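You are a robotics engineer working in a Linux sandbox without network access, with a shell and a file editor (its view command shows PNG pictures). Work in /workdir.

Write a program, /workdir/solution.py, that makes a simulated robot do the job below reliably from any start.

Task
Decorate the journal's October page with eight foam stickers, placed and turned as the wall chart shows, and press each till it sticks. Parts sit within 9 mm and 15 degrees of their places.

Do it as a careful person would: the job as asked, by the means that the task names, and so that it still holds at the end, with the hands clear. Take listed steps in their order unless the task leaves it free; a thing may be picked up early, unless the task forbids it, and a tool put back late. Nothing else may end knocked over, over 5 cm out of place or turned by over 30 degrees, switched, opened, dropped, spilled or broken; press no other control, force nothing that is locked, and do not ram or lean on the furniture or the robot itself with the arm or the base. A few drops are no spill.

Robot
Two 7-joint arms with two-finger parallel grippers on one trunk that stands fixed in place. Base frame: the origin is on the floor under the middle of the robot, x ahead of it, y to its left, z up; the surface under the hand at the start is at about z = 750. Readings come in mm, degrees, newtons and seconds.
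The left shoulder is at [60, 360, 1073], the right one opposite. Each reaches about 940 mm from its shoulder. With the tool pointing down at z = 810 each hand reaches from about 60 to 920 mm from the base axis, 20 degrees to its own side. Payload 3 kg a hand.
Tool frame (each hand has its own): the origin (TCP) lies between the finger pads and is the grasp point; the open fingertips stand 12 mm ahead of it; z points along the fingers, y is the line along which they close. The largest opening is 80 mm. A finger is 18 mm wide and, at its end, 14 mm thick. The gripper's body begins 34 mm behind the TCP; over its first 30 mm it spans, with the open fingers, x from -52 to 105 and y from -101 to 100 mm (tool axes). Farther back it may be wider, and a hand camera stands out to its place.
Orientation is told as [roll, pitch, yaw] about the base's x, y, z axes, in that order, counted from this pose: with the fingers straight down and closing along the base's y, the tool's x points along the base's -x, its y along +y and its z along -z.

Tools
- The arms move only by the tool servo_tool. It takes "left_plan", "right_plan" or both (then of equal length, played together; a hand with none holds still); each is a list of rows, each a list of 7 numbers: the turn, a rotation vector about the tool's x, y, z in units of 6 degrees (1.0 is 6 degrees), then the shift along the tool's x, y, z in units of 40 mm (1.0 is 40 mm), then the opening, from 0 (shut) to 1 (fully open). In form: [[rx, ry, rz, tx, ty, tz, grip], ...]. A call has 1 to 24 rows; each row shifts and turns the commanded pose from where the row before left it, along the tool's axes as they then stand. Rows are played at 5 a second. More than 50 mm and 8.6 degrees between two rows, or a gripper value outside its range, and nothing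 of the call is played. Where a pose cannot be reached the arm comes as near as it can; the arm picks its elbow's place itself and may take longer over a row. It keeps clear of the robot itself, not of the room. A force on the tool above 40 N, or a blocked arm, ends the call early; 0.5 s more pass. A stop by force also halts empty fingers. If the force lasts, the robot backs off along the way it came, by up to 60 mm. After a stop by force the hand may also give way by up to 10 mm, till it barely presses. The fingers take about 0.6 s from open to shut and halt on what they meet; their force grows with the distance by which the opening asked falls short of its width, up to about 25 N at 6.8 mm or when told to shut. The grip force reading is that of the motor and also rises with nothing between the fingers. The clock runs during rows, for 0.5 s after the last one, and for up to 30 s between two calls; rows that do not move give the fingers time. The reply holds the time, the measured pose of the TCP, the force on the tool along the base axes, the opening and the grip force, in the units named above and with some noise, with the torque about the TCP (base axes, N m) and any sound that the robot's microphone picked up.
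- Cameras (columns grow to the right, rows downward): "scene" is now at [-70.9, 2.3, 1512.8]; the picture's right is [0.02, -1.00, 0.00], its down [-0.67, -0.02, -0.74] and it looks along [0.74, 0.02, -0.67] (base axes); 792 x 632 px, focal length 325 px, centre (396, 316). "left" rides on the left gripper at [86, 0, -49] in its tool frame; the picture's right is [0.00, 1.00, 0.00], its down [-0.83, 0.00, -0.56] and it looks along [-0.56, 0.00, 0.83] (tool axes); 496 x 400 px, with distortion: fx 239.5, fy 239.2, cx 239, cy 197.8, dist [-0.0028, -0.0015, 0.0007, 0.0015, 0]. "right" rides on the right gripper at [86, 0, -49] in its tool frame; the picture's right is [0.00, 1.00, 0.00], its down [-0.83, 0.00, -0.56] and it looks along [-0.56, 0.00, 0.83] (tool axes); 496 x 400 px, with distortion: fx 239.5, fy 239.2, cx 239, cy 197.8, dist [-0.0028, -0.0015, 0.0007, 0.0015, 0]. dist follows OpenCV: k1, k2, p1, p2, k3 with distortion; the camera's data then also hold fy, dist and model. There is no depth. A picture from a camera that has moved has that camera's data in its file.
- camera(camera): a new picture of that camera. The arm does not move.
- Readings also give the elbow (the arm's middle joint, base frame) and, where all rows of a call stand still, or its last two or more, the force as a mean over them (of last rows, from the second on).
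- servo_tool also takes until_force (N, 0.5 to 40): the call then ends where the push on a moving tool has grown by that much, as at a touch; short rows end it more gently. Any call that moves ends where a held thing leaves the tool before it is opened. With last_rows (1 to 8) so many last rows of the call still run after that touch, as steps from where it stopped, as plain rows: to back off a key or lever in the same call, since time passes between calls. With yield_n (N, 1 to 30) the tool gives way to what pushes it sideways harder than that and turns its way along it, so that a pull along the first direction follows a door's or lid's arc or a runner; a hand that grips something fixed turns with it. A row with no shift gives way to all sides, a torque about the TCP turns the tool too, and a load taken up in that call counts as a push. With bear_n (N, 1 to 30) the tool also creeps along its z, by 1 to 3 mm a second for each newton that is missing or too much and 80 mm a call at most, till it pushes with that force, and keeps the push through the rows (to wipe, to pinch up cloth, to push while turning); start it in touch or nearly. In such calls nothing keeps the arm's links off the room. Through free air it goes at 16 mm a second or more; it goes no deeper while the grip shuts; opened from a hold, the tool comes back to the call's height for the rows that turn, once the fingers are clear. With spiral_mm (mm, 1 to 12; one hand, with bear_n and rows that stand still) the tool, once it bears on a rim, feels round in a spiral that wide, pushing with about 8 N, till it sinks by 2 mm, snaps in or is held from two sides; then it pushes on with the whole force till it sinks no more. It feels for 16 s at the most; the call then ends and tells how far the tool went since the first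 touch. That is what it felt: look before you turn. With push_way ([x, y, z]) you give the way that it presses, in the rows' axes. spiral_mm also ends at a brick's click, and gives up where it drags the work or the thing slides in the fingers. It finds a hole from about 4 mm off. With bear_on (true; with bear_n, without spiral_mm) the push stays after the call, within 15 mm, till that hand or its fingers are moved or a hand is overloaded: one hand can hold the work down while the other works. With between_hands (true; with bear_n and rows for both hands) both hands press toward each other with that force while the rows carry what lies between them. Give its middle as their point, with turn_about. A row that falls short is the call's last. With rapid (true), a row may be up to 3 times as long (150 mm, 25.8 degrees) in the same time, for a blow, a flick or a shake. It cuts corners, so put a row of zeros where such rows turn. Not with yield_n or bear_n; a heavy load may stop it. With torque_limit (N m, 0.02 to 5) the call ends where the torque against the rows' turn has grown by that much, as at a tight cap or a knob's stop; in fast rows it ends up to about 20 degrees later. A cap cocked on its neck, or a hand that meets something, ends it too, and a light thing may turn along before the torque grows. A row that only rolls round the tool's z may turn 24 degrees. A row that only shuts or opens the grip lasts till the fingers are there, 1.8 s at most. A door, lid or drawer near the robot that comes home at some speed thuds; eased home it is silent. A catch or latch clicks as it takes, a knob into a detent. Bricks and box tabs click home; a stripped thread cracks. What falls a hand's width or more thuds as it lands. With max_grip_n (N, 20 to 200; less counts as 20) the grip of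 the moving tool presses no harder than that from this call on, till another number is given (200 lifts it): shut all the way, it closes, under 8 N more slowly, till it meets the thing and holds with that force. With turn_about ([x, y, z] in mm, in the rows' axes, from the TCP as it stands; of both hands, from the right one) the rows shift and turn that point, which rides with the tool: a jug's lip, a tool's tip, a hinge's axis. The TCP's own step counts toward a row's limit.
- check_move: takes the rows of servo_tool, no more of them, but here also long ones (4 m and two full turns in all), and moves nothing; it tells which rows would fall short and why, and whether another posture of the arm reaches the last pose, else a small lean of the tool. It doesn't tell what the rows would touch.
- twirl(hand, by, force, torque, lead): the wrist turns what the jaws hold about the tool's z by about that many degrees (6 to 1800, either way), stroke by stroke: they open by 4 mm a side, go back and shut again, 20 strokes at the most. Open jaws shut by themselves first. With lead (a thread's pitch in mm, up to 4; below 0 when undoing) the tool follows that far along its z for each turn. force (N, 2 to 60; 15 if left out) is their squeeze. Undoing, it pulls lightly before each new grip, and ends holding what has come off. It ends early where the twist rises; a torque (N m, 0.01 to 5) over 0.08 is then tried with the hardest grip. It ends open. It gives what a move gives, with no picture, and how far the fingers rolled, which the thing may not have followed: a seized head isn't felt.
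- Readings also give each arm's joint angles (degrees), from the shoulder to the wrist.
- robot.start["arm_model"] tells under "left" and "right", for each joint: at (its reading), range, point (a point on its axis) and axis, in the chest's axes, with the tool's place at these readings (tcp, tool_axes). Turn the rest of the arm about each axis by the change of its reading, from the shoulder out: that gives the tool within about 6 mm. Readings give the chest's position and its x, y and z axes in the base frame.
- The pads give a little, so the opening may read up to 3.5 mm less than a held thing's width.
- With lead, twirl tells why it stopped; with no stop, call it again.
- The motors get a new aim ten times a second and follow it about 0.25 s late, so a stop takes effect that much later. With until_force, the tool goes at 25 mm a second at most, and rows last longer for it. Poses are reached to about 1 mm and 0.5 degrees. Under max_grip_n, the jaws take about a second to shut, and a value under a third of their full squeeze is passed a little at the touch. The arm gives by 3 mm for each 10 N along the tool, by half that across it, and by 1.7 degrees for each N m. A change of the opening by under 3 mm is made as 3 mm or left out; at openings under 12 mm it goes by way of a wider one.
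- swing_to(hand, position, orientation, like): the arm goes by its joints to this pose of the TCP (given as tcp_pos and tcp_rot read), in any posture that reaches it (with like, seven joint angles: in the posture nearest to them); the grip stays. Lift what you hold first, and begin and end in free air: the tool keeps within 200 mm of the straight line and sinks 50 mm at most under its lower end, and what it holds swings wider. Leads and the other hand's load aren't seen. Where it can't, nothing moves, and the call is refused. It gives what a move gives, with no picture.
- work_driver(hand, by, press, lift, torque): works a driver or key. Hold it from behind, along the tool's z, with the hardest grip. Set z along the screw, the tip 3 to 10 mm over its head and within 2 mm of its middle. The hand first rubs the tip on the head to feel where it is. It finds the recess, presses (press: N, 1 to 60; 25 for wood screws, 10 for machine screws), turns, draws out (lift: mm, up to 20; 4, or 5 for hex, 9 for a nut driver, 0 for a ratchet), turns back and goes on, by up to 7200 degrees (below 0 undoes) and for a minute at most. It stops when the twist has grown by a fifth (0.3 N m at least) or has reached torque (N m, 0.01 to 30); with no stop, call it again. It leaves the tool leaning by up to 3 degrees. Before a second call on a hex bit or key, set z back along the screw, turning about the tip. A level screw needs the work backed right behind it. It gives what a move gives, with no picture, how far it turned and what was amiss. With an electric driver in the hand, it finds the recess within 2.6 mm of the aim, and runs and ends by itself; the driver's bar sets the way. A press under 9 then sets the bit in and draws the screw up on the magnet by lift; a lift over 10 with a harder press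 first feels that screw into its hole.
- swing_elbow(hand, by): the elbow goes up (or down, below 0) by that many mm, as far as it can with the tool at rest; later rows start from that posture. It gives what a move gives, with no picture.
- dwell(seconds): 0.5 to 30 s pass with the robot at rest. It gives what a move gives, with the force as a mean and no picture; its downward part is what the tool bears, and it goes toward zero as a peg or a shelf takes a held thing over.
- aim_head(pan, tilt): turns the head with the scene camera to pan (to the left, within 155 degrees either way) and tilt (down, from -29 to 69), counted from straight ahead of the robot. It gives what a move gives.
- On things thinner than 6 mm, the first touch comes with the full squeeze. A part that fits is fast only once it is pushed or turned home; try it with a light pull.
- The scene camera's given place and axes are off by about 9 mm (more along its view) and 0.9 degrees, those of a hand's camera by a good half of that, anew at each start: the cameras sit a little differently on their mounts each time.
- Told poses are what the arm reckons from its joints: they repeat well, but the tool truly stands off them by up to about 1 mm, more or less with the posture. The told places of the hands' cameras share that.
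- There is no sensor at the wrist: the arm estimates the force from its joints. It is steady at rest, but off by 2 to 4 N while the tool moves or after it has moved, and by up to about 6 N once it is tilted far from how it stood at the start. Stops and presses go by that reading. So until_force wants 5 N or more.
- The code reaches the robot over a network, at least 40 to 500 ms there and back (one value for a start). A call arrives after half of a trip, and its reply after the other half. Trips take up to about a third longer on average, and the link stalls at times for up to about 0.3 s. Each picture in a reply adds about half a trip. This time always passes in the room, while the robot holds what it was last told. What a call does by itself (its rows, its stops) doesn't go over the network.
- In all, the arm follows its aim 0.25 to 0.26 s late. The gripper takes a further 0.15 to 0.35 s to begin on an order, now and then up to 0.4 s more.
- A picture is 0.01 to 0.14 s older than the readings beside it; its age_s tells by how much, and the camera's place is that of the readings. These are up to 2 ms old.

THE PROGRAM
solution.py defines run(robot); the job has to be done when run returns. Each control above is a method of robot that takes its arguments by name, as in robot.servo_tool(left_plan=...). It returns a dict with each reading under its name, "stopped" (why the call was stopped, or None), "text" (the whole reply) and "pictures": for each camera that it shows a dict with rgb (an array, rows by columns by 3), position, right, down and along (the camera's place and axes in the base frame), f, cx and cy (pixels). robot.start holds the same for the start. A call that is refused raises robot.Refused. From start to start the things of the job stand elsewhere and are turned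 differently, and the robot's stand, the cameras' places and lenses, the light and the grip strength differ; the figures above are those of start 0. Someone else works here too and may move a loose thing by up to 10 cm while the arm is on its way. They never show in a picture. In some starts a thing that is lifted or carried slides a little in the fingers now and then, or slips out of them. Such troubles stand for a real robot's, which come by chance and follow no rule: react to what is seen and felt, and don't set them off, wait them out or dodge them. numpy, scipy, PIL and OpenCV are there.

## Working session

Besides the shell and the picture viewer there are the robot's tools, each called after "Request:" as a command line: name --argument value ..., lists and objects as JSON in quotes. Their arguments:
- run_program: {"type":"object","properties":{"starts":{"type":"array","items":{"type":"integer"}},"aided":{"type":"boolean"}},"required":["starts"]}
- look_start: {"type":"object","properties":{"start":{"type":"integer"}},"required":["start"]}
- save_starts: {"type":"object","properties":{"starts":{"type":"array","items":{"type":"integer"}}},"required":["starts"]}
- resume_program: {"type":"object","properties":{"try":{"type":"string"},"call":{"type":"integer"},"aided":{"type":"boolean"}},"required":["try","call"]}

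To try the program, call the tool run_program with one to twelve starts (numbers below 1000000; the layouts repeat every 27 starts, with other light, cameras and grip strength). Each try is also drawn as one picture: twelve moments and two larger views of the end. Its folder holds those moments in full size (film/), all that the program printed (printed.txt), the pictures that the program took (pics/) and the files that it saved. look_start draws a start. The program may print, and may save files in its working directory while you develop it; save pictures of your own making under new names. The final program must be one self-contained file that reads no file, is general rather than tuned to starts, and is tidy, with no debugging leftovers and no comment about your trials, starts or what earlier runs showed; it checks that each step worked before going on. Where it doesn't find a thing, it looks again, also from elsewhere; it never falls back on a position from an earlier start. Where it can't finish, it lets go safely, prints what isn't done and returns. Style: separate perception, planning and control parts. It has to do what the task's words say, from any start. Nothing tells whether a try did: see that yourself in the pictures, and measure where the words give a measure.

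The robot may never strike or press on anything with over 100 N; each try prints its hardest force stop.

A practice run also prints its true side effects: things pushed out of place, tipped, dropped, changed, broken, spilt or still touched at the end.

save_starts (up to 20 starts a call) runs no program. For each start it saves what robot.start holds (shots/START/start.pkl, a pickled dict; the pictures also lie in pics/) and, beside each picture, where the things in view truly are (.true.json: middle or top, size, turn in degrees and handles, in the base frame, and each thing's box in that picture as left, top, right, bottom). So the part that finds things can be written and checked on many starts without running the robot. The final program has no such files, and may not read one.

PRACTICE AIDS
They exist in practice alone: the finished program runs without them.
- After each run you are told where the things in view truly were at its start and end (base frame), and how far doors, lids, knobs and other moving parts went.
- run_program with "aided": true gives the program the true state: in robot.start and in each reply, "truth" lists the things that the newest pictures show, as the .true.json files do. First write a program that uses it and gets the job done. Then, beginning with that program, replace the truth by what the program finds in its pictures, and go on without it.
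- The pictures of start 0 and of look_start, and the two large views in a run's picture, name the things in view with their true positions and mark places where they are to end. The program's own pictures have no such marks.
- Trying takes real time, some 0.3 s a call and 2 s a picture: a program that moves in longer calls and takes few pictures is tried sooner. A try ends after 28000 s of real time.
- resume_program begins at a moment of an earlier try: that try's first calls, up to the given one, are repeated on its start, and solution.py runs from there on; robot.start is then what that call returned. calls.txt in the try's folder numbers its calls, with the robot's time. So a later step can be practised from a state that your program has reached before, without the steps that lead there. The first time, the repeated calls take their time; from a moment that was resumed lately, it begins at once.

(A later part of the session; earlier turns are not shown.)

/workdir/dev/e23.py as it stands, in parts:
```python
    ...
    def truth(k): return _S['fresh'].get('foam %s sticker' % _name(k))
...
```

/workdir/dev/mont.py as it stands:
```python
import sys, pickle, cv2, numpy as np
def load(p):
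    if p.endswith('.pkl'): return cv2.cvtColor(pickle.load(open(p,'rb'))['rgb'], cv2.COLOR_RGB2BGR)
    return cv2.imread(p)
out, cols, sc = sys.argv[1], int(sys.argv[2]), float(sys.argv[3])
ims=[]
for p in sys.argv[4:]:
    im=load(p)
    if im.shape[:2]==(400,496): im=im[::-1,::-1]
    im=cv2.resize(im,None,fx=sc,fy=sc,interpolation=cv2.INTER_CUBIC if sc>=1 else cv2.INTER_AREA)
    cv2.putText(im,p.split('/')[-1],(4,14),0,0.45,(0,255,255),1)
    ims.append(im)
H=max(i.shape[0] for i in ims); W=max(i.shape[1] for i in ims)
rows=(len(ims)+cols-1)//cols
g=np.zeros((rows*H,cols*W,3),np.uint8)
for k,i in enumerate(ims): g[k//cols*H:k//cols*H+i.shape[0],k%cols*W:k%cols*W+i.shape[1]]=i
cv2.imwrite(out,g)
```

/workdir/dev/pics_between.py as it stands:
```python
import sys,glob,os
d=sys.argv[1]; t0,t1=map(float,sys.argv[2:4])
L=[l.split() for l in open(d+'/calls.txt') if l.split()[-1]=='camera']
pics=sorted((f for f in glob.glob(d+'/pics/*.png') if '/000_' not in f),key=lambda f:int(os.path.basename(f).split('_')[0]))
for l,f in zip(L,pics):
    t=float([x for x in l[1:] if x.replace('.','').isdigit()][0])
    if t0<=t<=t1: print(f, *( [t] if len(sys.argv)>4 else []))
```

```bash
cd /workdir && python3 dev/brief.py runs/048_start4033/log.txt 'macaron|plan |!!|STOP|grip |set_down|feel_down|confirm' 470 1260 | cut -c1-190 | head -70; cat parts/p7_control.py | sed -n 60,196p
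```

```text
 473.8 c232 bring_to_goal macaron 25.00
 479.8 c234 locate macaron -> (835.4 67.3 782.0 -5.9) off [311.44 6.29] TRUE (832.6 65.0 782.0 -6.0) tilt 0 err [-3.5 -0. ] 0
 479.8 c234 transfer macaron 25.00
 479.8 c234 plan [8.60 [[8.60 left <x1.1 y0.1 yaw0 t-14 d0.0 o23.6 w23.6 c1.1>] None]]
 479.8 c234 pick left macaron <x1.1 y0.1 yaw0 t-14 d0.0 o23.6 w23.6 c1.1>
 493.2 c238 last_look left macaron [7.00 12.00] -> (830.9 65.1 782.0 -5.9) TRUE (832.6 65.0 782.0 -6.0) tilt 0 err [-1.8 -0.1] 0
 498.7 c240 feel_down [832. 65.1 792.5 -5.9 -14. ] 11.00 -> False left pose [832.4 65.5 792.7 -6. -14. ] F [-0.4 1.1 1.5] open 33.0 asked 32.6 sq 0.1
 500.9 c241 STOP stopped in row 4 (left hand): the held thing left the tool; the comman left pose [832.5 65.7 792.9 -6. -14. ] F [-0.3 1.1 1.3] open 29.1 asked 19.1 sq 0.1
 505.3 c244 grip 23.60 4.50 -> True left pose [832.5 65.7 792.9 -6. -14. ] F [-0.2 1.1 1.1] open 20.3 asked 19.1 sq 4.1
 507.1 c245 lay left macaron <x1.1 y0.1 yaw0 t-14 d0.0 o23.6 w23.6 c1.1> (5.6 -49.1 4.0 0.0)
 514.7 c247 STOP stopped in row 6 (left hand): the held thing left the tool; the comman left pose [591. 294.8 819.7 0.2 -14.1] F [0.8 2.3 1.1] open 19.0 asked 19.1 sq 0.0
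 514.7 c247 !! lay Failure the left arm was stopped: stopped in row 6 (left hand): the held thing left the tool; the commanded pose is now the measured one
 514.7 c247 !! transfer Failure the left arm was stopped: stopped in row 6 (left hand): the held thing left the tool; the commanded pose is now the measured one
 524.6 c252 hunt macaron
 535.2 c261 confirm tint (680.1 385.4 754.0 174.0 lean -20 -10) -> [None [View View]]
 541.6 c267 confirm tint (676.4 383.0 761.0 173.8 lean -21 -9) -> [None [View View]]
 552.3 c274 confirm relief (573.3 252.2 754.0 5.4) -> [(575.5 250.7 759.1 6.9 lean 22 -2) [View View]]
 552.3 c274 locate macaron -> (575.5 250.7 759.3 6.9 lean 22 -2) off [45.80 6.58] TRUE back [577.0, 254.0, 757.0] yaw 96.0 tilt 157
 552.3 c274 transfer macaron 25.00
 552.3 c274 plan [13.12 [[10.56 left <x0.8 y0.6 yaw276 t-25 d0.0 o46.2 w43.2 c5.0>] (540.0 293.8 761.0 0.3)]]
 552.3 c274 pick left macaron <x0.8 y0.6 yaw276 t-25 d0.0 o46.2 w43.2 c5.0>
 577.0 c280 feel_down [575.5 243.4 766. -77.1 -25. ] 28.00 4.50 -> True left pose [575.6 243. 764.8 -77.1 -24.8] F [-0.5 3.1 0.8] open 55.4 asked 55.2 sq 0.1
 586.6 c286 grip 43.17 4.50 -> False left pose [575.6 243. 764.8 -77.1 -24.8] F [-0.1 2.9 0.5] open 35.4 asked 35.3 sq 0.1
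 586.6 c286 !! pick Failure the fingers didn't get hold of it
 586.6 c286 !! transfer Failure the fingers didn't get hold of it
 596.6 c291 hunt macaron
 611.6 c302 confirm relief (569.3 256.2 754.0 -1.2) -> [(571.6 256.8 758.0 -2.5 lean 15 -1) [View View]]
 611.6 c302 locate macaron -> (571.6 256.8 757.2 -2.5 lean 15 -1) off [48.79 2.80] TRUE back [571.0, 254.0, 757.0] yaw 87.0 tilt 156
 611.6 c302 transfer macaron 25.00
 611.6 c302 plan [66.16 [[62.85 left <x0.7 y1.5 yaw96 t32 d0.0 o45.5 w43.0 c6.0>] (542.5 296.6 761.0 -29.7)]]
 611.6 c302 !! transfer Impasse no grip on it is within reach and clear of other things
 619.8 c306 plan [0.23 [[0.23 left <x0.0 y-3.0 yaw264 t0 d5.0 o34.1 w31.2 c0.1>] None]]
 632.8 c311 feel_down [ 701. 21.9 784.8 -102. 0. ] 11.00 -> False left pose [ 701.2 22.6 784. -102. 0.2] F [0.9 1.3 2.4] open 43.9 asked 43.1 sq 0.1
 638.2 c314 grip 31.22 6.00 -> True left pose [ 701.3 22.6 784.1 -102. 0.2] F [0.6 1.1 2.5] open 25.5 asked 25.2 sq 5.5
 655.2 c322 feel_down [576.7 382.8 769. -98.2 0. ] 4.00 4.50 -> True left pose [577.4 383.3 768.8 -98.4 0. ] F [0.5 1.8 3.3] open 25.5 asked 25.2 sq 5.5
 668.1 c329 plan [4.39 [[4.39 left <x0.3 y-2.6 yaw90 t14 d0.0 o31.1 w31.1 c2.9>] None]]
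 687.3 c336 feel_down [580.6 380.9 770.8 77.5 14. ] 4.00 4.50 -> True left pose [580.5 381.1 770.5 77.7 14. ] F [0. 2.5 1.4] open 40.3 asked 40.1 sq 0.0
 689.1 c337 STOP stopped in row 5 (left hand): the held thing left the tool; the comman left pose [580.6 381.1 770.7 77.7 13.9] F [0.1 2.6 1.1] open 26.5 asked 26.6 sq 3.6
 693.6 c340 grip 31.10 4.50 -> True left pose [580.6 381.1 770.7 77.7 14. ] F [0. 2.6 1.1] open 26.5 asked 26.6 sq 3.4
 705.5 c348 feel_down [576.8 375.3 770.8 91.2 14. ] 4.00 4.50 -> True left pose [575.9 375.1 770.7 91.1 13.9] F [-0.6 2.7 2.6] open 26.5 asked 26.6 sq 3.7
 724.3 c358 plan [1.35 [[1.35 left <x0.9 y0.3 yaw288 t0 d2.5 o34.4 w31.4 c-0.4>] None]]
 743.4 c365 feel_down [695.8 -29.7 787.3 -97.9 0. ] 11.00 -> False left pose [695.5 -29.9 786.7 -97.7 -0.3] F [2.1 1. 3.6] open 43.7 asked 43.4 sq 0.0
 746.1 c366 STOP stopped in row 7 (left hand): the held thing left the tool; the comman left pose [695.5 -30. 786.9 -97.7 -0.3] F [2.6 1.1 3.5] open 30.4 asked 25.4 sq 0.1
 750.6 c369 grip 31.42 6.00 -> True left pose [695.5 -30. 787. -97.7 -0.3] F [2.8 1.1 3.6] open 26.5 asked 25.4 sq 3.9
 768.9 c378 feel_down [527.9 379.8 773.8 -70.8 0. ] 4.00 -> False left pose [526.7 380.1 773.5 -70.7 0.1] F [1.4 0.9 1.4] open 26.5 asked 25.4 sq 3.9
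 788.9 c388 plan [3.86 [[3.86 left <x-2.3 y4.0 yaw312 t0 d0.0 o21.2 w21.2 c0.4>] None]]
 805.2 c394 feel_down [758. 22.5 790.5 -53.3 0. ] 11.00 -> False left pose [758.2 22.1 790.6 -53.6 0.1] F [2.8 1.1 2.5] open 31.7 asked 30.2 sq 0.1
 807.6 c395 STOP stopped in row 7 (left hand): the held thing left the tool; the comman left pose [757.7 22.4 791. -53.6 0.1] F [2.4 1.1 1.1] open 14.0 asked 16.7 sq 26.3
 812.2 c398 grip 21.20 4.50 -> True left pose [757.7 22.4 791. -53.5 0.1] F [2.2 1.1 0.3] open 17.7 asked 16.7 sq 5.9
 830.8 c407 feel_down [523.2 335.4 769. -47.6 0. ] 4.00 4.50 -> True left pose [523.2 335.6 769.6 -47.4 0. ] F [2.6 2. 4.5] open 17.7 asked 16.7 sq 5.6
 849.5 c416 plan [3.87 [[3.87 left <x0.7 y2.9 yaw252 t-20 d7.5 o27.6 w24.7 c1.5>] None]]
 865.1 c422 feel_down [754.6 -34.9 784.7 -94.6 -20. ] 11.00 -> False left pose [754.2 -34.8 784.6 -94.2 -20. ] F [-1.3 2.3 1.6] open 38.0 asked 36.6 sq 0.0
 867.5 c423 STOP stopped in row 6 (left hand): the held thing left the tool; the comman left pose [754.1 -34.9 784.8 -94.2 -20. ] F [-1.2 2.4 2.1] open 19.0 asked 18.7 sq 2.0
 872.0 c426 grip 24.68 6.00 -> True left pose [754.1 -34.9 784.8 -94.2 -20. ] F [-1.2 2.4 2.2] open 20.3 asked 18.7 sq 6.5
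 890.9 c433 feel_down [ 532.9 287.9 771.4 -107.9 -20. ] 4.00 4.50 -> True left pose [ 532.8 288.4 771. -108. -19.8] F [-0.5 2.9 2.1] open 20.3 asked 18.7 sq 6.5
 904.8 c440 bring_to_goal macaron 25.00
 907.1 c442 locate macaron -> (571.4 254.4 756.6 0.4 lean 23 1) off [51.92 0.10] TRUE back [571.0, 253.0, 756.0] yaw 91.0 tilt 157
 907.1 c442 transfer macaron 25.00
 907.1 c442 plan [28.16 [[24.04 left <x1.4 y1.3 yaw90 t40 d0.0 o45.9 w43.6 c10.2>] (616.4 289.2 761.0 0.3)]]
 907.1 c442 !! transfer Impasse no grip on it is within reach and clear of other things
 909.4 c443 bring_to_goal macaron inf
 911.2 c445 locate macaron -> (571.4 254.5 756.6 1.0 lean 23 0) off [51.87 0.77] TRUE back [571.0, 253.0, 756.0] yaw 91.0 tilt 157
 911.2 c445 transfer macaron inf
 911.2 c445 plan [26.89 [[22.78 left <x1.4 y1.3 yaw90 t40 d0.0 o45.9 w43.6 c10.2>] (616.3 289.3 761.0 0.3)]]
 911.2 c445 pick left macaron <x1.4 y1.3 yaw90 t40 d0.0 o45.9 w43.6 c10.2>
 934.4 c451 feel_down [573. 243.8 765. 91. 40. ] 28.00 4.50 -> True left pose [574. 242.6 765. 91.1 40.1] F [-0.8 3.2 2. ] open 55.9 asked 54.9 sq 0.1
 944.0 c457 grip 43.60 4.50 -> False left pose [574. 242.6 765.1 91.1 40.1] F [0.1 2.7 1. ] open 35.9 asked 35.7 sq 0.0
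 944.0 c457 !! pick Failure the fingers didn't get hold of it
 944.0 c457 !! transfer Failure the fingers didn't get hold of it
 953.8 c462 hunt macaron

    def steps_through(self, poses):
        points = np.r_[[self.pose[:3]], poses[:, :3]]
        axes = np.r_[[self.axes], tool_axes(poses)]
        back = axes[:-1].transpose(0, 2, 1)
        turns = Rotation.from_matrix(back @ axes[1:]).as_rotvec(degrees=True)
        shifts = (back @ np.diff(points, axis=0)[..., None])[..., 0]
        return np.c_[turns / ROW_DEGREES, shifts / ROW_MM]

    def follow(self, waypoints, pace=40.0):
        """Go through poses in free air, at so many mm a row, and come to rest at the last."""
        ahead = subdivided([self.pose, *waypoints], pace, 7.0)
        goal, carrying, false_alarms = ahead[-1:], self.holding, 0
        while len(ahead):
            leg = ahead[:ROWS_PER_CALL - 2]
            stop = self.play(np.r_[self.steps_through(leg), np.zeros((2, 6))])
            if not stop:
                ahead = ahead[len(leg):]
                continue
            # Foam that gives in the grip may lose touch with a pad for a moment.
            false_alarms += 1
            if "left the tool" not in stop or self.holding != carrying or false_alarms > 5:
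                raise Failure(f"the {self.hand} arm was stopped: {stop}")
            nearest = np.linalg.norm((leg - self.pose) * [1, 1, 1, 5, 5], axis=1).argmin()
            ahead = np.r_[subdivided([self.pose, leg[nearest]], pace, 7.0), ahead[nearest + 1:]]
        if 1.2 < np.linalg.norm(self.pose - goal) < 8.0:
            self.play(np.r_[self.steps_through(goal), np.zeros((2, 6))])
        if np.linalg.norm(self.pose - goal) > 3.0:
            raise OutOfReach(f"the {self.hand} arm falls short of a pose")

    @property
    def winding(self):
        """How far the upper arm has rolled, which takes room from its joints."""
        return abs(self.joints[2])

    def unwind(self, pose, joints):
        """If it can, swing to an upright pose close by, in the posture nearest to some joints."""
        with suppress(self.robot.Refused):
            self.note(self.robot.swing_to(hand=self.hand, position=pose[:3].tolist(),
                                          orientation=[0.0, 0.0, float(pose[3])], like=joints))

    def shift(self, by, pace, rest=2, **options):
        """Shift the arm's aim, also against a load; returns why it stopped, or None."""
        count = max(1, int(np.ceil(np.linalg.norm(by) / pace)))
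        step = np.r_[np.zeros(3), self.axes.T @ by / count / ROW_MM]
        return self.play(np.r_[[step] * count, np.zeros((rest, 6))], **options)

    def set_opening(self, opening):
        """Move the fingers, and wait till they are there."""
        opening = float(np.clip(opening, 0.0, FULL_OPENING))
        if opening == self.asked_opening:
            return
        self.asked_opening = opening
        for _ in range(5):
            stop = self.play(np.zeros((7, 6)), max_grip_n=GENTLEST_GRIP)
            if not stop and (self.opening < 10.0 or self.squeeze < FOAM_SQUEEZE[1]):
                break

    @property
    def holding(self):
        return self.squeeze > 0.9 and self.opening > 10.0

    def squeeze_to(self, opening):
        """Set the opening; returns the squeeze once the fingers have stopped overshooting."""
        self.set_opening(opening)
        readings = [(self.opening, self.squeeze)]
        for _ in range(10):
            if self.play(np.zeros((2, 6))):
                readings = []
            readings.append((self.opening, self.squeeze))
            if len(readings) >= 3 and np.ptp(readings[-3:], axis=0).max() < 1.5:
                break
        return np.mean(readings[-3:], 0)[1]

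    def grip(self, width, squash, most_squeeze=FOAM_SQUEEZE[1]):
        """Close on foam of about this width; returns whether it feels like that."""
        squeeze = self.squeeze_to(width - squash)
        if squeeze < FOAM_SQUEEZE[0]:
            squeeze = self.squeeze_to(self.asked_opening - LEAST_GRIP_STEP)
        for _ in range(2):
            if squeeze > most_squeeze:    # the fingers overshot and stay there
                squeeze = self.squeeze_to(self.opening + LEAST_GRIP_STEP)
        return self.holding and squeeze < most_squeeze

    def squash(self, grip):
        """Along which way, and by what share, the fingers narrow a sticker in this grip."""
        return self.axes[:2, 1] * np.clip(1.0 - self.opening / grip.width, 0.0, 0.3)

    def feel_down(self, pose, above, beyond=0.0):
        """Lower the hand from so far above a pose to so far beyond it; returns if it touched."""
        self.follow([raised(pose, above + 8.0), raised(pose, above)], pace=12.0)
        for _ in range(3):
            way = DOWN * (self.pose[2] - pose[2] + beyond)
            if not self.shift(way, 1.0, rest=0, until_force=6.0):
                return False
            if self.pose[2] < pose[2] + self.touch_height + 1.0:
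                break
        return True

    @property
    def touch_height(self):
        """How far above a surface's reckoned height the fingertips meet it."""
        return float(np.median(self.touches)) if self.touches else 1.0

    def set_down(self, pose, above=4.0):
        """Bring the fingertips onto the surface that a pose has them on, or else to the pose."""
        if not self.feel_down(pose, above, 4.5):
            self.follow([raised(pose, self.touch_height + 0.5)], pace=2.0)
        elif abs(self.pose[2] - pose[2]) < 2.5:
            self.touches.append(self.pose[2] - pose[2])

    def press_down(self, top, force, seconds):
        """Press straight down at a pose that just touches; returns the force that was kept up."""
        self.follow([raised(top, 12.0)])
        self.follow([raised(top, 2.5)], pace=4.0)
        unloaded, start = self.force[2], self.pose[2]
        step, depth = 2.5, 0.0
        while step > 0.3 and depth < 16.0:
            if self.shift(DOWN * step, 0.8):
                raise Failure("the press was stopped")
            depth += step
            step = min(force - (self.force[2] - unloaded), 0.7 * force) / MOST_STIFFNESS
        if self.play(np.zeros((round(5 * seconds), 6))):
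            raise Failure("the press was stopped")
        kept = self.force[2] - unloaded
        self.shift(-DOWN * depth, 0.8, rest=0)
        self.follow([np.r_[self.pose[:2], start + 15.0, self.pose[3:]]], pace=8.0)
        return kept

    def look(self, frames=1):
        """A view from the hand's camera; several frames give one with less grain."""
        shots = [self.robot.camera(camera=self.hand)["pictures"][self.hand] for _ in range(frames)]
        picture = {**shots[-1], "rgb": np.mean([shot["rgb"] for shot in shots], 0)}
        view = View(picture, self.opening, self.mount)
        self.biases.append(self.tcp_reading - view.tcp)
        self.pose[:3] = view.tcp
        return view
```

```bash
cd /workdir && python3 - <<'E'
import json
for l in open('runs/048_start4033/truth.txt'):
    t=json.loads(l)
    if 440<=t[0]<=700 and 'foam macaron sticker' in (t[3] or {}): print(t[0],t[1],t[2],t[3]['foam macaron sticker'])
E
grep -n "c44[5-9] \|c45[0-9] \|c46[0-5] " runs/048_start4033/log.txt | sed 's/ \+/ /g' | cut -c1-220; python3 dev/pics_between.py runs/048_start4033 900 975 t
```

```text
440 left 80.1 [[571.0, 253.0, 756.0], 91.0, 157]
442 left 80.1 [[571.0, 253.0, 756.0], 91.0, 157]
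445 left 80.1 [[571.0, 253.0, 756.0], 91.0, 157]
462 left 79.8 [[573.0, 401.0, 888.0], 102.0, 122]
466 left 79.8 [[553.0, 329.0, 907.0], 86.0, 117]
470 left 79.8 [[494.0, 378.0, 829.0], 84.0, 111]
473 left 79.8 [[454.0, 388.0, 829.0], 83.0, 108]
477 left 79.8 [[737.0, 104.0, 906.0], 81.0, 103]
480 left 79.8 [[736.0, 87.0, 845.0], 65.0, 100]
483 left 79.8 [[701.0, 106.0, 845.0], 65.0, 100]
486 left 79.8 [[679.0, 23.0, 818.0], 65.0, 99]
489 left 79.8 [[644.0, 43.0, 818.0], 65.0, 99]
493 left 79.8 [[607.0, 408.0, 906.0], 65.0, 100]
497 left 79.8 [[680.0, 463.0, 822.0], 65.0, 99]
500 left 79.8 [[645.0, 483.0, 822.0], 64.0, 99]
503 left 79.8 [[679.0, 462.0, 829.0], 64.0, 98]
506 left 79.8 [[644.0, 481.0, 829.0], 64.0, 99]
509 left 79.8 [[565.0, 272.0, 841.0], 35.0, 101]
513 left 79.8 [[419.0, 312.0, 916.0], 30.0, 97]
517 left 79.8 [[589.0, 142.0, 916.0], 29.0, 95]
523 left 79.8 [[725.0, 126.0, 854.0], -80.0, 93]
526 left 79.8 [[725.0, 85.0, 854.0], -89.0, 95]
530 left 79.8 [[789.0, 274.0, 911.0], -125.0, 93]
534 left 79.8 [[449.0, 104.0, 912.0], -125.0, 97]
537 left 79.8 [[528.0, 129.0, 829.0], -112.0, 92]
540 left 79.8 [[546.0, 164.0, 829.0], -127.0, 95]
543 left 79.8 [[449.0, 442.0, 912.0], -128.0, 94]
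546 left 79.8 [[574.0, 320.0, 830.0], -123.0, 93]
549 left 79.8 [[591.0, 356.0, 830.0], -150.0, 98]
552 left 79.8 [[569.0, 324.0, 836.0], -129.0, 95]
555 left 79.8 [[587.0, 358.0, 837.0], -144.0, 96]
558 left 79.8 [[620.0, -68.0, 911.0], -150.0, 92]
561 left 79.8 [[714.0, -89.0, 854.0], 153.0, 95]
565 left 79.8 [[882.0, 185.0, 904.0], 128.0, 95]
569 left 79.8 [[373.0, -150.0, 904.0], 96.0, 107]
573 left 79.8 [[706.0, -153.0, 903.0], 122.0, 91]
576 left 79.8 [[728.0, -104.0, 853.0], 129.0, 98]
579 left 79.8 [[704.0, -73.0, 853.0], 156.0, 84]
582 left 79.8 [[793.0, -73.0, 844.0], 122.0, 101]
585 left 79.8 [[770.0, -41.0, 844.0], 139.0, 94]
588 left 79.8 [[652.0, -216.0, 844.0], 127.0, 93]
591 left 79.8 [[637.0, -180.0, 844.0], 116.0, 106]
594 left 79.8 [[850.0, 43.0, 904.0], 89.0, 101]
597 left 79.8 [[888.0, 122.0, 830.0], 83.0, 100]
601 left 79.8 [[884.0, 156.0, 830.0], 108.0, 90]
604 left 79.8 [[887.0, 114.0, 845.0], 73.0, 102]
607 left 79.8 [[880.0, 154.0, 845.0], 112.0, 85]
613 right 80.1 [[593.0, 607.0, 1001.0], -173.0, 87]
616 right 80.1 [[593.0, 607.0, 1001.0], -173.0, 87]
619 right 80.1 [[593.0, 607.0, 1001.0], -173.0, 87]
622 right 52.0 [[593.0, 607.0, 1001.0], -173.0, 87]
638 right 80.1 [[592.0, 606.0, 1001.0], -173.0, 87]
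642 right 80.1 [[592.0, 607.0, 1001.0], -173.0, 87]
645 right 80.1 [[592.0, 607.0, 1001.0], -173.0, 87]
648 right 80.1 [[592.0, 607.0, 1001.0], -173.0, 88]
651 right 80.1 [[592.0, 607.0, 1001.0], -173.0, 87]
654 right 80.1 [[592.0, 607.0, 1001.0], -173.0, 88]
657 right 80.1 [[592.0, 607.0, 1001.0], -173.0, 87]
660 right 80.1 [[592.0, 607.0, 1001.0], -173.0, 88]
663 right 80.1 [[592.0, 606.0, 1001.0], -174.0, 88]
666 right 80.1 [[592.0, 606.0, 1001.0], -173.0, 88]
669 right 80.1 [[592.0, 607.0, 1001.0], -174.0, 88]
672 right 80.1 [[592.0, 607.0, 1001.0], -174.0, 88]
677 left 79.8 [[727.0, 425.0, 830.0], -84.0, 94]
681 left 79.8 [[723.0, 464.0, 829.0], -104.0, 97]
685 left 79.8 [[725.0, 423.0, 836.0], -92.0, 96]
689 left 79.8 [[724.0, 464.0, 836.0], -85.0, 96]
694 left 79.8 [[682.0, -209.0, 903.0], 88.0, 96]
698 left 79.8 [[626.0, -262.0, 845.0], 103.0, 88]
241: 911.2 c445 note_page View -> True left (608.1 333.2 757.0 0.3) []
242: 911.2 c445 locate macaron -> (571.4 254.5 756.6 1.0 lean 23 0) off [51.87 0.77] TRUE back [571.0, 253.0, 756.0] yaw 91.0 tilt 157
243: 911.2 c445 transfer macaron inf
244: 911.2 c445 plan [26.89 [[22.78 left <x1.4 y1.3 yaw90 t40 d0.0 o45.9 w43.6 c10.2>] (616.3 289.3 761.0 0.3)]]
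245: 911.2 c445 pick left macaron <x1.4 y1.3 yaw90 t40 d0.0 o45.9 w43.6 c10.2>
246: 934.4 c451 feel_down [573. 243.8 765. 91. 40. ] 28.00 4.50 -> True left pose [574. 242.6 765. 91.1 40.1] F [-0.8 3.2 2. ] open 55.9 asked 54.9 sq 0.1 elbow [-46 48 48 130 18 19 65]
247: 939.5 c454 squeeze_to 39.1: 38.7/0.3 38.7/0.8 38.7/0.1
248: 944.0 c457 squeeze_to 35.7: 35.9/0.1 35.9/0.0 35.9/0.0
249: 944.0 c457 grip 43.60 4.50 -> False left pose [574. 242.6 765.1 91.1 40.1] F [0.1 2.7 1. ] open 35.9 asked 35.7 sq 0.0 elbow [-46 48 48 130 18 19 65]
250: 944.0 c457 !! pick Failure the fingers didn't get hold of it
251: 944.0 c457 !! transfer Failure the fingers didn't get hold of it
252: 944.0 c457 let_go
253: 953.8 c462 note_page View -> True left (607.2 327.1 757.0 0.3) [([606.0, 330.0, 753.0], -90.0)]
254: 953.8 c462 hunt macaron
runs/048_start4033/pics/493_left.png 905.0
runs/048_start4033/pics/495_left.png 907.3
runs/048_start4033/pics/498_left.png 911.5
runs/048_start4033/pics/516_left.png 954.1
runs/048_start4033/pics/519_left.png 958.1
runs/048_start4033/pics/520_left.png 958.5
runs/048_start4033/pics/523_left.png 964.5
runs/048_start4033/pics/524_left.png 964.9
runs/048_start4033/pics/526_left.png 967.4
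runs/048_start4033/pics/527_left.png 967.8
```

```bash
cd /workdir && python3 dev/mont.py view/m.png 2 1.6 runs/048_start4033/pics/498_left.png runs/048_start4033/pics/516_left.png runs/048_start4033/pics/519_left.png runs/048_start4033/pics/523_left.png
```

```text
(no output)
```

View /workdir/view/m.png

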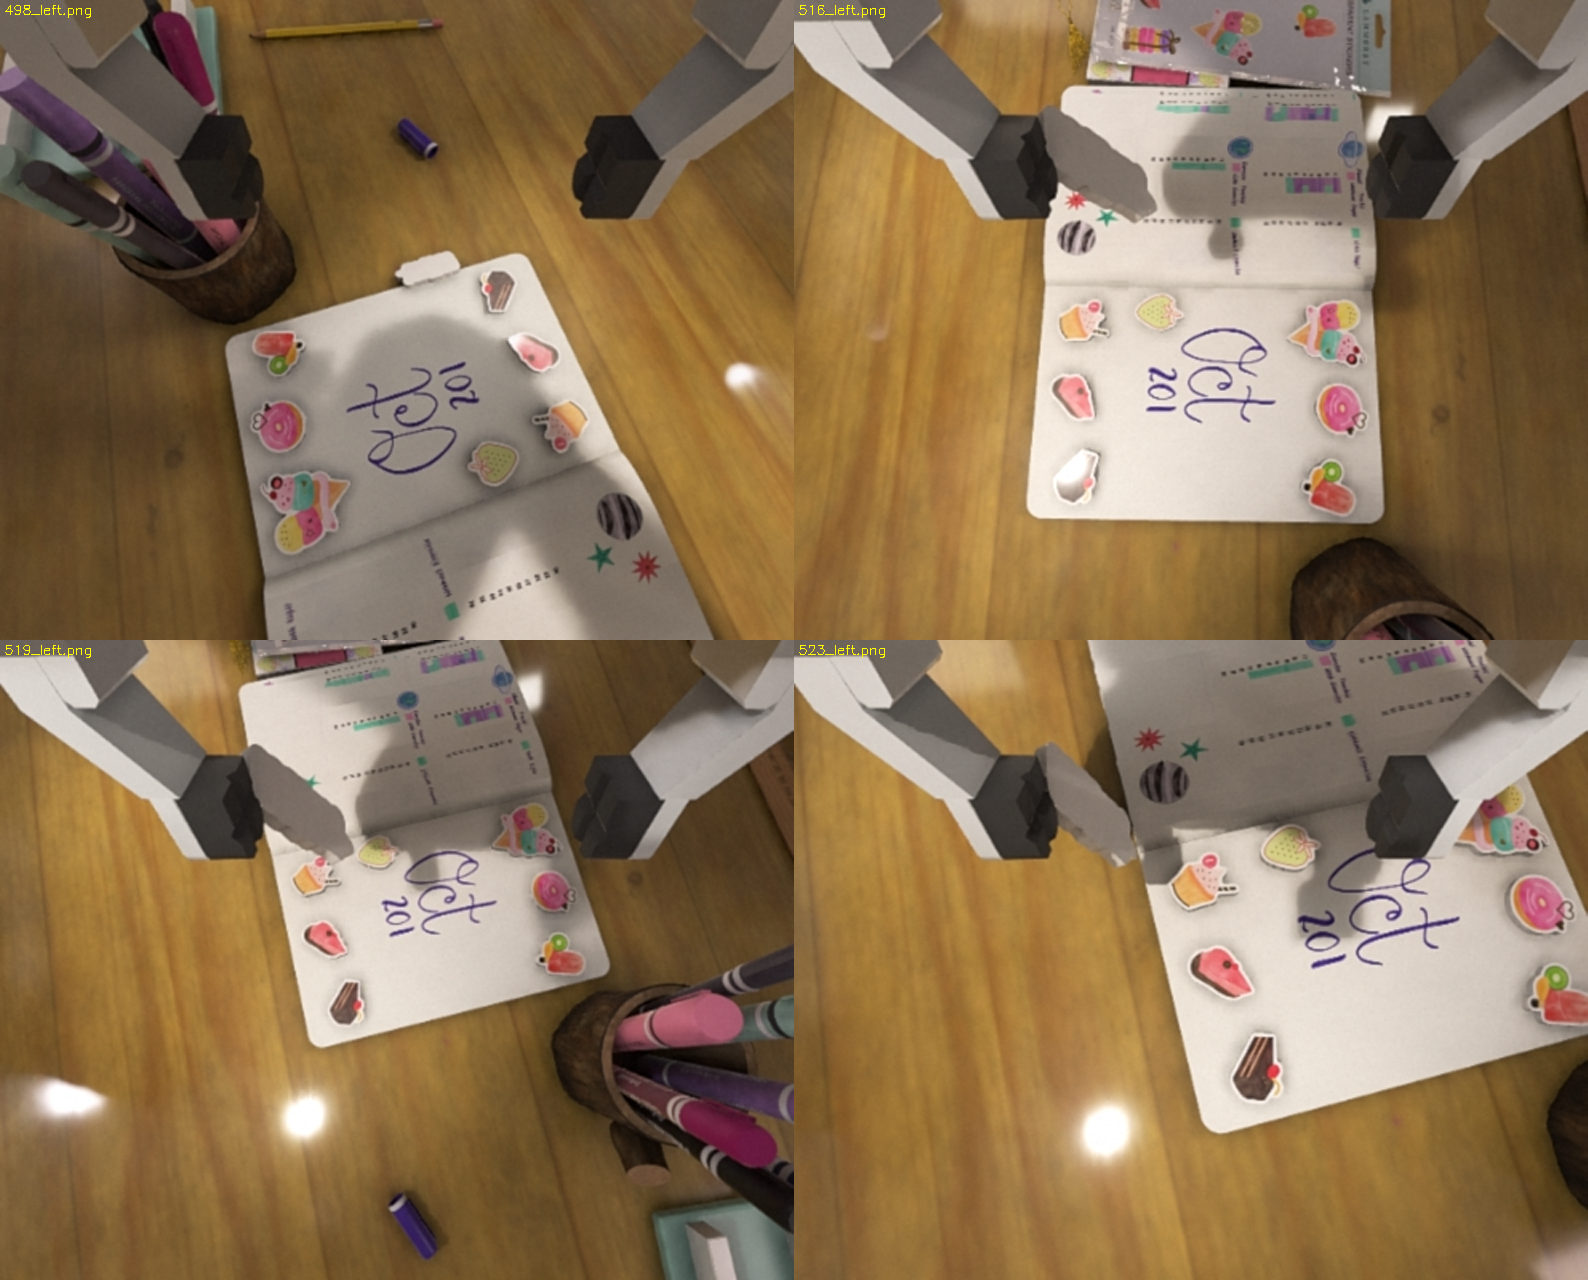

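```bash
cd /workdir && python3 - <<'E'
import json
last=None
for l in open('runs/048_start4033/truth.txt'):
    t=json.loads(l)
    if 960<=t[0]<=1060 and 'foam macaron sticker' in (t[3] or {}): print(t[0],t[1],t[2],t[3]['foam macaron sticker'])
E
grep -n "STOP\|press_down\|!! press" runs/048_start4033/log.txt | awk '$2>1300' | sed 's/ \+/ /g' | cut -c1-250 | head -24
```

```text
960 left 3.1 [[532.0, 307.0, 819.0], -79.0, 90]
971 left 3.1 [[538.0, 258.0, 819.0], -79.0, 90]
984 left 80.1 [[654.0, 288.0, 918.0], 107.0, 89]
987 left 80.1 [[730.0, 333.0, 937.0], 106.0, 89]
990 left 80.1 [[751.0, 405.0, 850.0], -167.0, 89]
994 left 80.1 [[741.0, 443.0, 850.0], -167.0, 89]
997 left 80.1 [[678.0, 384.0, 906.0], -167.0, 89]
999 left 80.1 [[676.0, 383.0, 905.0], -165.0, 89]
1001 left 80.1 [[676.0, 383.0, 906.0], -167.0, 89]
1003 left 80.1 [[676.0, 383.0, 906.0], -165.0, 89]
1005 left 80.1 [[677.0, 383.0, 905.0], -167.0, 89]
1007 left 80.1 [[676.0, 383.0, 905.0], -165.0, 89]
1010 left 80.1 [[602.0, 335.0, 925.0], -167.0, 89]
1013 left 80.1 [[543.0, 370.0, 849.0], -121.0, 89]
1016 left 80.1 [[510.0, 392.0, 850.0], -121.0, 89]
1019 left 80.1 [[618.0, 417.0, 905.0], -121.0, 89]
1023 left 55.9 [[705.0, 325.0, 814.0], 105.0, 89]
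1032 left 43.7 [[632.0, 271.0, 829.0], -67.0, 92]
1035 left 43.7 [[702.0, 350.0, 783.0], -50.0, 92]
1044 left 79.8 [[652.0, 283.0, 918.0], 97.0, 90]
1046 left 79.8 [[652.0, 283.0, 918.0], 97.0, 90]
1049 left 40.8 [[697.0, 290.0, 821.0], -101.0, 90]
1057 left 29.9 [[611.0, 276.0, 818.0], -76.0, 93]
1059 left 29.9 [[691.0, 298.0, 788.0], -93.0, 93]
324:1668.6 c885 STOP stopped in row 2 (left hand): the force on the tool passed its limit a left pose [684.3 370.8 809.4 -89.6 0.1] F [-0.4 2.7 1.9] open 2.3 asked 0.0 sq 19.3 elbow [-19 37 19 109 -19 36 -78]
325:1668.6 c885 !! press_down Failure the left arm was stopped: stopped in row 2 (left hand): the force on the tool passed its limit at 42 N (the readings are from after the stop); the commanded pose is now the measured one
326:1668.6 c885 !! press Failure the left arm was stopped: stopped in row 2 (left hand): the force on the tool passed its limit at 42 N (the readings are from after the stop); the commanded pose is now the measured one
332:1711.6 c907 press_down [682.8 374.5 773. -89.7 0. ] 9.00 2.00 -> 9.16 left pose [683.2 372.8 793. -89.4 0.2] F [ 1.8 2.7 -1.8] open 3.1 asked 0.0 sq 20.2 elbow [-18 38 17 109 -19 34 -77]
336:1713.7 c909 !! press Failure it wasn't where it had been seen
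346:1766.0 c936 press_down [677.3 285.3 775.7 -75.7 -25. ] 9.00 2.00 -> 9.35 left pose [677.6 286. 792.8 -75.7 -24.9] F [-1.8 3.5 -3. ] open 3.1 asked 0.0 sq 20.4 elbow [-33 44 36 115 0 23 -81]
350:1785.6 c947 press_down [575.1 384.7 773. -77.5 0. ] 9.00 2.00 -> 9.55 left pose [575. 384.8 791.2 -77.5 -0.1] F [ 2.1 2.6 -2.1] open 3.1 asked 0.0 sq 20.2 elbow [-22 26 17 132 -19 23 -66]
354:1805.0 c958 press_down [527.2 377.2 773. -77.3 0. ] 9.00 2.00 -> 9.02 left pose [526.6 377.6 791.3 -77. -0.1] F [ 2. 1.8 -1.1] open 3.1 asked 0.0 sq 19.9 elbow [-23 21 17 142 -20 18 -64]
358:1823.7 c969 press_down [526. 331.9 773. -76.9 0. ] 9.00 2.00 -> 9.75 left pose [526.2 333.1 790.5 -76.9 -0.1] F [ 0.1 2.2 -1.3] open 3.1 asked 0.0 sq 20.0 elbow [-18 21 18 142 -21 18 -58]
362:1844.3 c981 press_down [531.9 284.4 773. -78. 0. ] 9.00 2.00 -> 9.32 left pose [532.9 284.4 790.8 -78.1 -0.1] F [ 0.3 3.8 -1.3] open 3.1 asked 0.0 sq 20.6 elbow [-13 23 19 139 -22 19 -52]
421:2007.5 c1074 STOP stopped in row 5 (left hand): the held thing left the tool; the comman left pose [685.4 326.2 769. -78.9 -0.3] F [2.7 3. 1.1] open 24.2 asked 24.2 sq 4.2 elbow [-13 41 16 107 -19 32 -63]
435:2055.7 c1099 STOP stopped in row 5 (left hand): the held thing left the tool; the comman left pose [689.5 333.7 769.2 -70.1 0.2] F [2.1 1.3 2.1] open 24.2 asked 24.2 sq 3.8 elbow [-10 41 13 107 -16 33 -56]
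538:3245.5 c1781 STOP stopped in row 2 (left hand): the force on the tool passed its limit a left pose [682.8 371.2 804.2 -67.4 0.2] F [0.5 5.2 6.1] open 2.6 asked 0.0 sq 17.7 elbow [-38 44 39 108 -41 42 -42]
539:3245.5 c1781 !! press_down Failure the left arm was stopped: stopped in row 2 (left hand): the force on the tool passed its limit at 50 N (the readings are from after the stop); the commanded pose is now the measured one
540:3245.5 c1781 !! press Failure the left arm was stopped: stopped in row 2 (left hand): the force on the tool passed its limit at 50 N (the readings are from after the stop); the commanded pose is now the measured one
546:3265.5 c1791 !! press_down OutOfReach the left arm falls short of a pose
547:3265.5 c1791 !! press OutOfReach the left arm falls short of a pose
553:3299.7 c1809 press_down [681.2 371.9 773. -67.2 0. ] 9.00 2.00 -> 10.05 left pose [682.3 371.9 792. -67.2 -0.4] F [ 0.7 0.8 -1.9] open 0.0 asked 0.0 sq 0.1 elbow [-36 45 37 107 -40 41 -43]
557:3317.8 c1820 press_down [690.1 327.9 773. -59.6 0. ] 9.00 2.00 -> 5.09 left pose [690.3 327.4 792.7 -59.6 -0.2] F [2.2 0.8 0. ] open 0.0 asked 0.0 sq 0.1 elbow [-31 46 36 105 -40 41 -31]
558:3317.8 c1820 !! press Failure it wasn't pressed hard enough
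564:3334.9 c1828 STOP stopped in row 2 (left hand): the force on the tool passed its limit a left pose [690.6 326.4 813.5 -59.1 0. ] F [ 1.1 3.4 -0.2] open 0.0 asked 0.0 sq 0.0 elbow [-32 43 37 106 -38 43 -32]
565:3334.9 c1828 !! press_down Failure the left arm was stopped: stopped in row 2 (left hand): the force on the tool passed its limit at 40 N (the readings are from after the stop); the commanded pose is now the measured one
566:3334.9 c1828 !! press Failure the left arm was stopped: stopped in row 2 (left hand): the force on the tool passed its limit at 40 N (the readings are from after the stop); the commanded pose is now the measured one
572:3367.7 c1844 press_down [689. 326.7 773. -59.5 0. ] 9.00 2.00 -> 9.09 left pose [689.1 326.7 791.1 -59.5 0. ] F [ 2.5 2.9 -2.4] open 0.0 asked 0.0 sq 0.0 elbow [-30 45 35 105 -39 41 -32]
```

```bash
cd /workdir && cat dev/pickstats.py | head -40; ls runs | cut -c1-3 | uniq -c | tail -25 | tr '\n' ' '
```

```text
import re,glob,sys,collections
S=collections.defaultdict(lambda:[0,0,0,[]])
for f in sorted(glob.glob('/workdir/runs/0*/log.txt')):
    run=int(f.split('/')[-2][:3])
    if run<int(sys.argv[1]): continue
    cur=None; z={}
    for l in open(f):
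        m=re.search(r'locate ([a-z ]+) -> \((\S+) (\S+) (\S+) ',l)
        if m: z[m[1]]=float(m[4])
        m=re.search(r'^\s*(\S+) c\d+\s+pick (left|right) ([a-z ]+) <x\S+ y\S+ yaw(\S+) t(\S+) d(\S+) o\S+ w(\S+) c(\S+)>',l)
        if m:
            where='rail' if z.get(m[3])==782 else 'flat'
            cur=(where,m[3],int(m[4])%180,float(m[6])>0); S[cur][0]+=1; tag='%d/%s t%s c%s'%(run,f.split('start')[1][:-8],m[5],m[8])
        if cur and "!! pick Failure the fingers didn't" in l: S[cur][1]+=1; S[cur][3].append('H '+tag); cur=None
        if cur and '!! transfer' in l:
            if 'slipped' in l or 'left the tool' in l: S[cur][2]+=1; S[cur][3].append('S '+tag)
            cur=None
tot=collections.defaultdict(lambda:[0,0,0])
for k,v in sorted(S.items()):
    for i in range(3): tot[k[0],k[3]][i]+=v[i]
    if v[1]+v[2] and k[0]=='rail': print(k,v[:3],*v[3][:4],sep=' | ')
print(dict(tot))
print('--- d0')
for w in ('rail','flat'):
  for n in sorted({k[1] for k in S}):
    print(w,n,' '.join('%d:%d%s%s'%(k[2],v[0],'H%d'%v[1] if v[1] else '','S%d'%v[2] if v[2] else '') for k,v in sorted(S.items()) if k[0]==w and k[1]==n and not k[3]))
     12 024       8 025       8 026       6 027      12 028      12 029      12 030       8 031      12 032       3 033       4 034      12 035       1 036       1 037       4 038      12 039       2 040       1 041       2 042       2 043       1 044       4 045       8 046       1 047      12 048 
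```

```bash
cd /workdir && cat > dev/leanstats.py <<'E'
import glob,re
for f in sorted(glob.glob('/workdir/runs/0[34]*/log.txt')):
    L=[re.sub(' +',' ',l.strip()) for l in open(f)]
    for i,l in enumerate(L):
        if ' locate ' in l and 'lean' in l.split('TRUE')[0]:
            out=[]
            for m in L[i+1:i+30]:
                if ' locate ' in m or ' hunt ' in m: break
                if ' plan ' in m: out.append(re.sub(r'x\S+ y\S+ ','',m.split('plan ')[1])[:60])
                if ' grip ' in m: out.append('grip '+m.split('-> ')[1][:5])
                if '!! transfer' in m: out.append(m.split('!! transfer ')[1][:45])
            print(f.split('/')[-2].replace('_start','/'),l.split()[0],l.split('locate ')[1].split(' off')[0],'BACK' if 'back' in l else '',' | '.join(out))
E
python3 dev/leanstats.py | cut -c1-230 | awk '!s[$1 $3 $4 $5 $6 $7]++' | tail -70
```

```text
Traceback (most recent call last):
  File "/workdir/dev/leanstats.py", line 10, in <module>
    if ' grip ' in m: out.append('grip '+m.split('-> ')[1][:5])
                                         ~~~~~~~~~~~~~~^^^
IndexError: list index out of range
```

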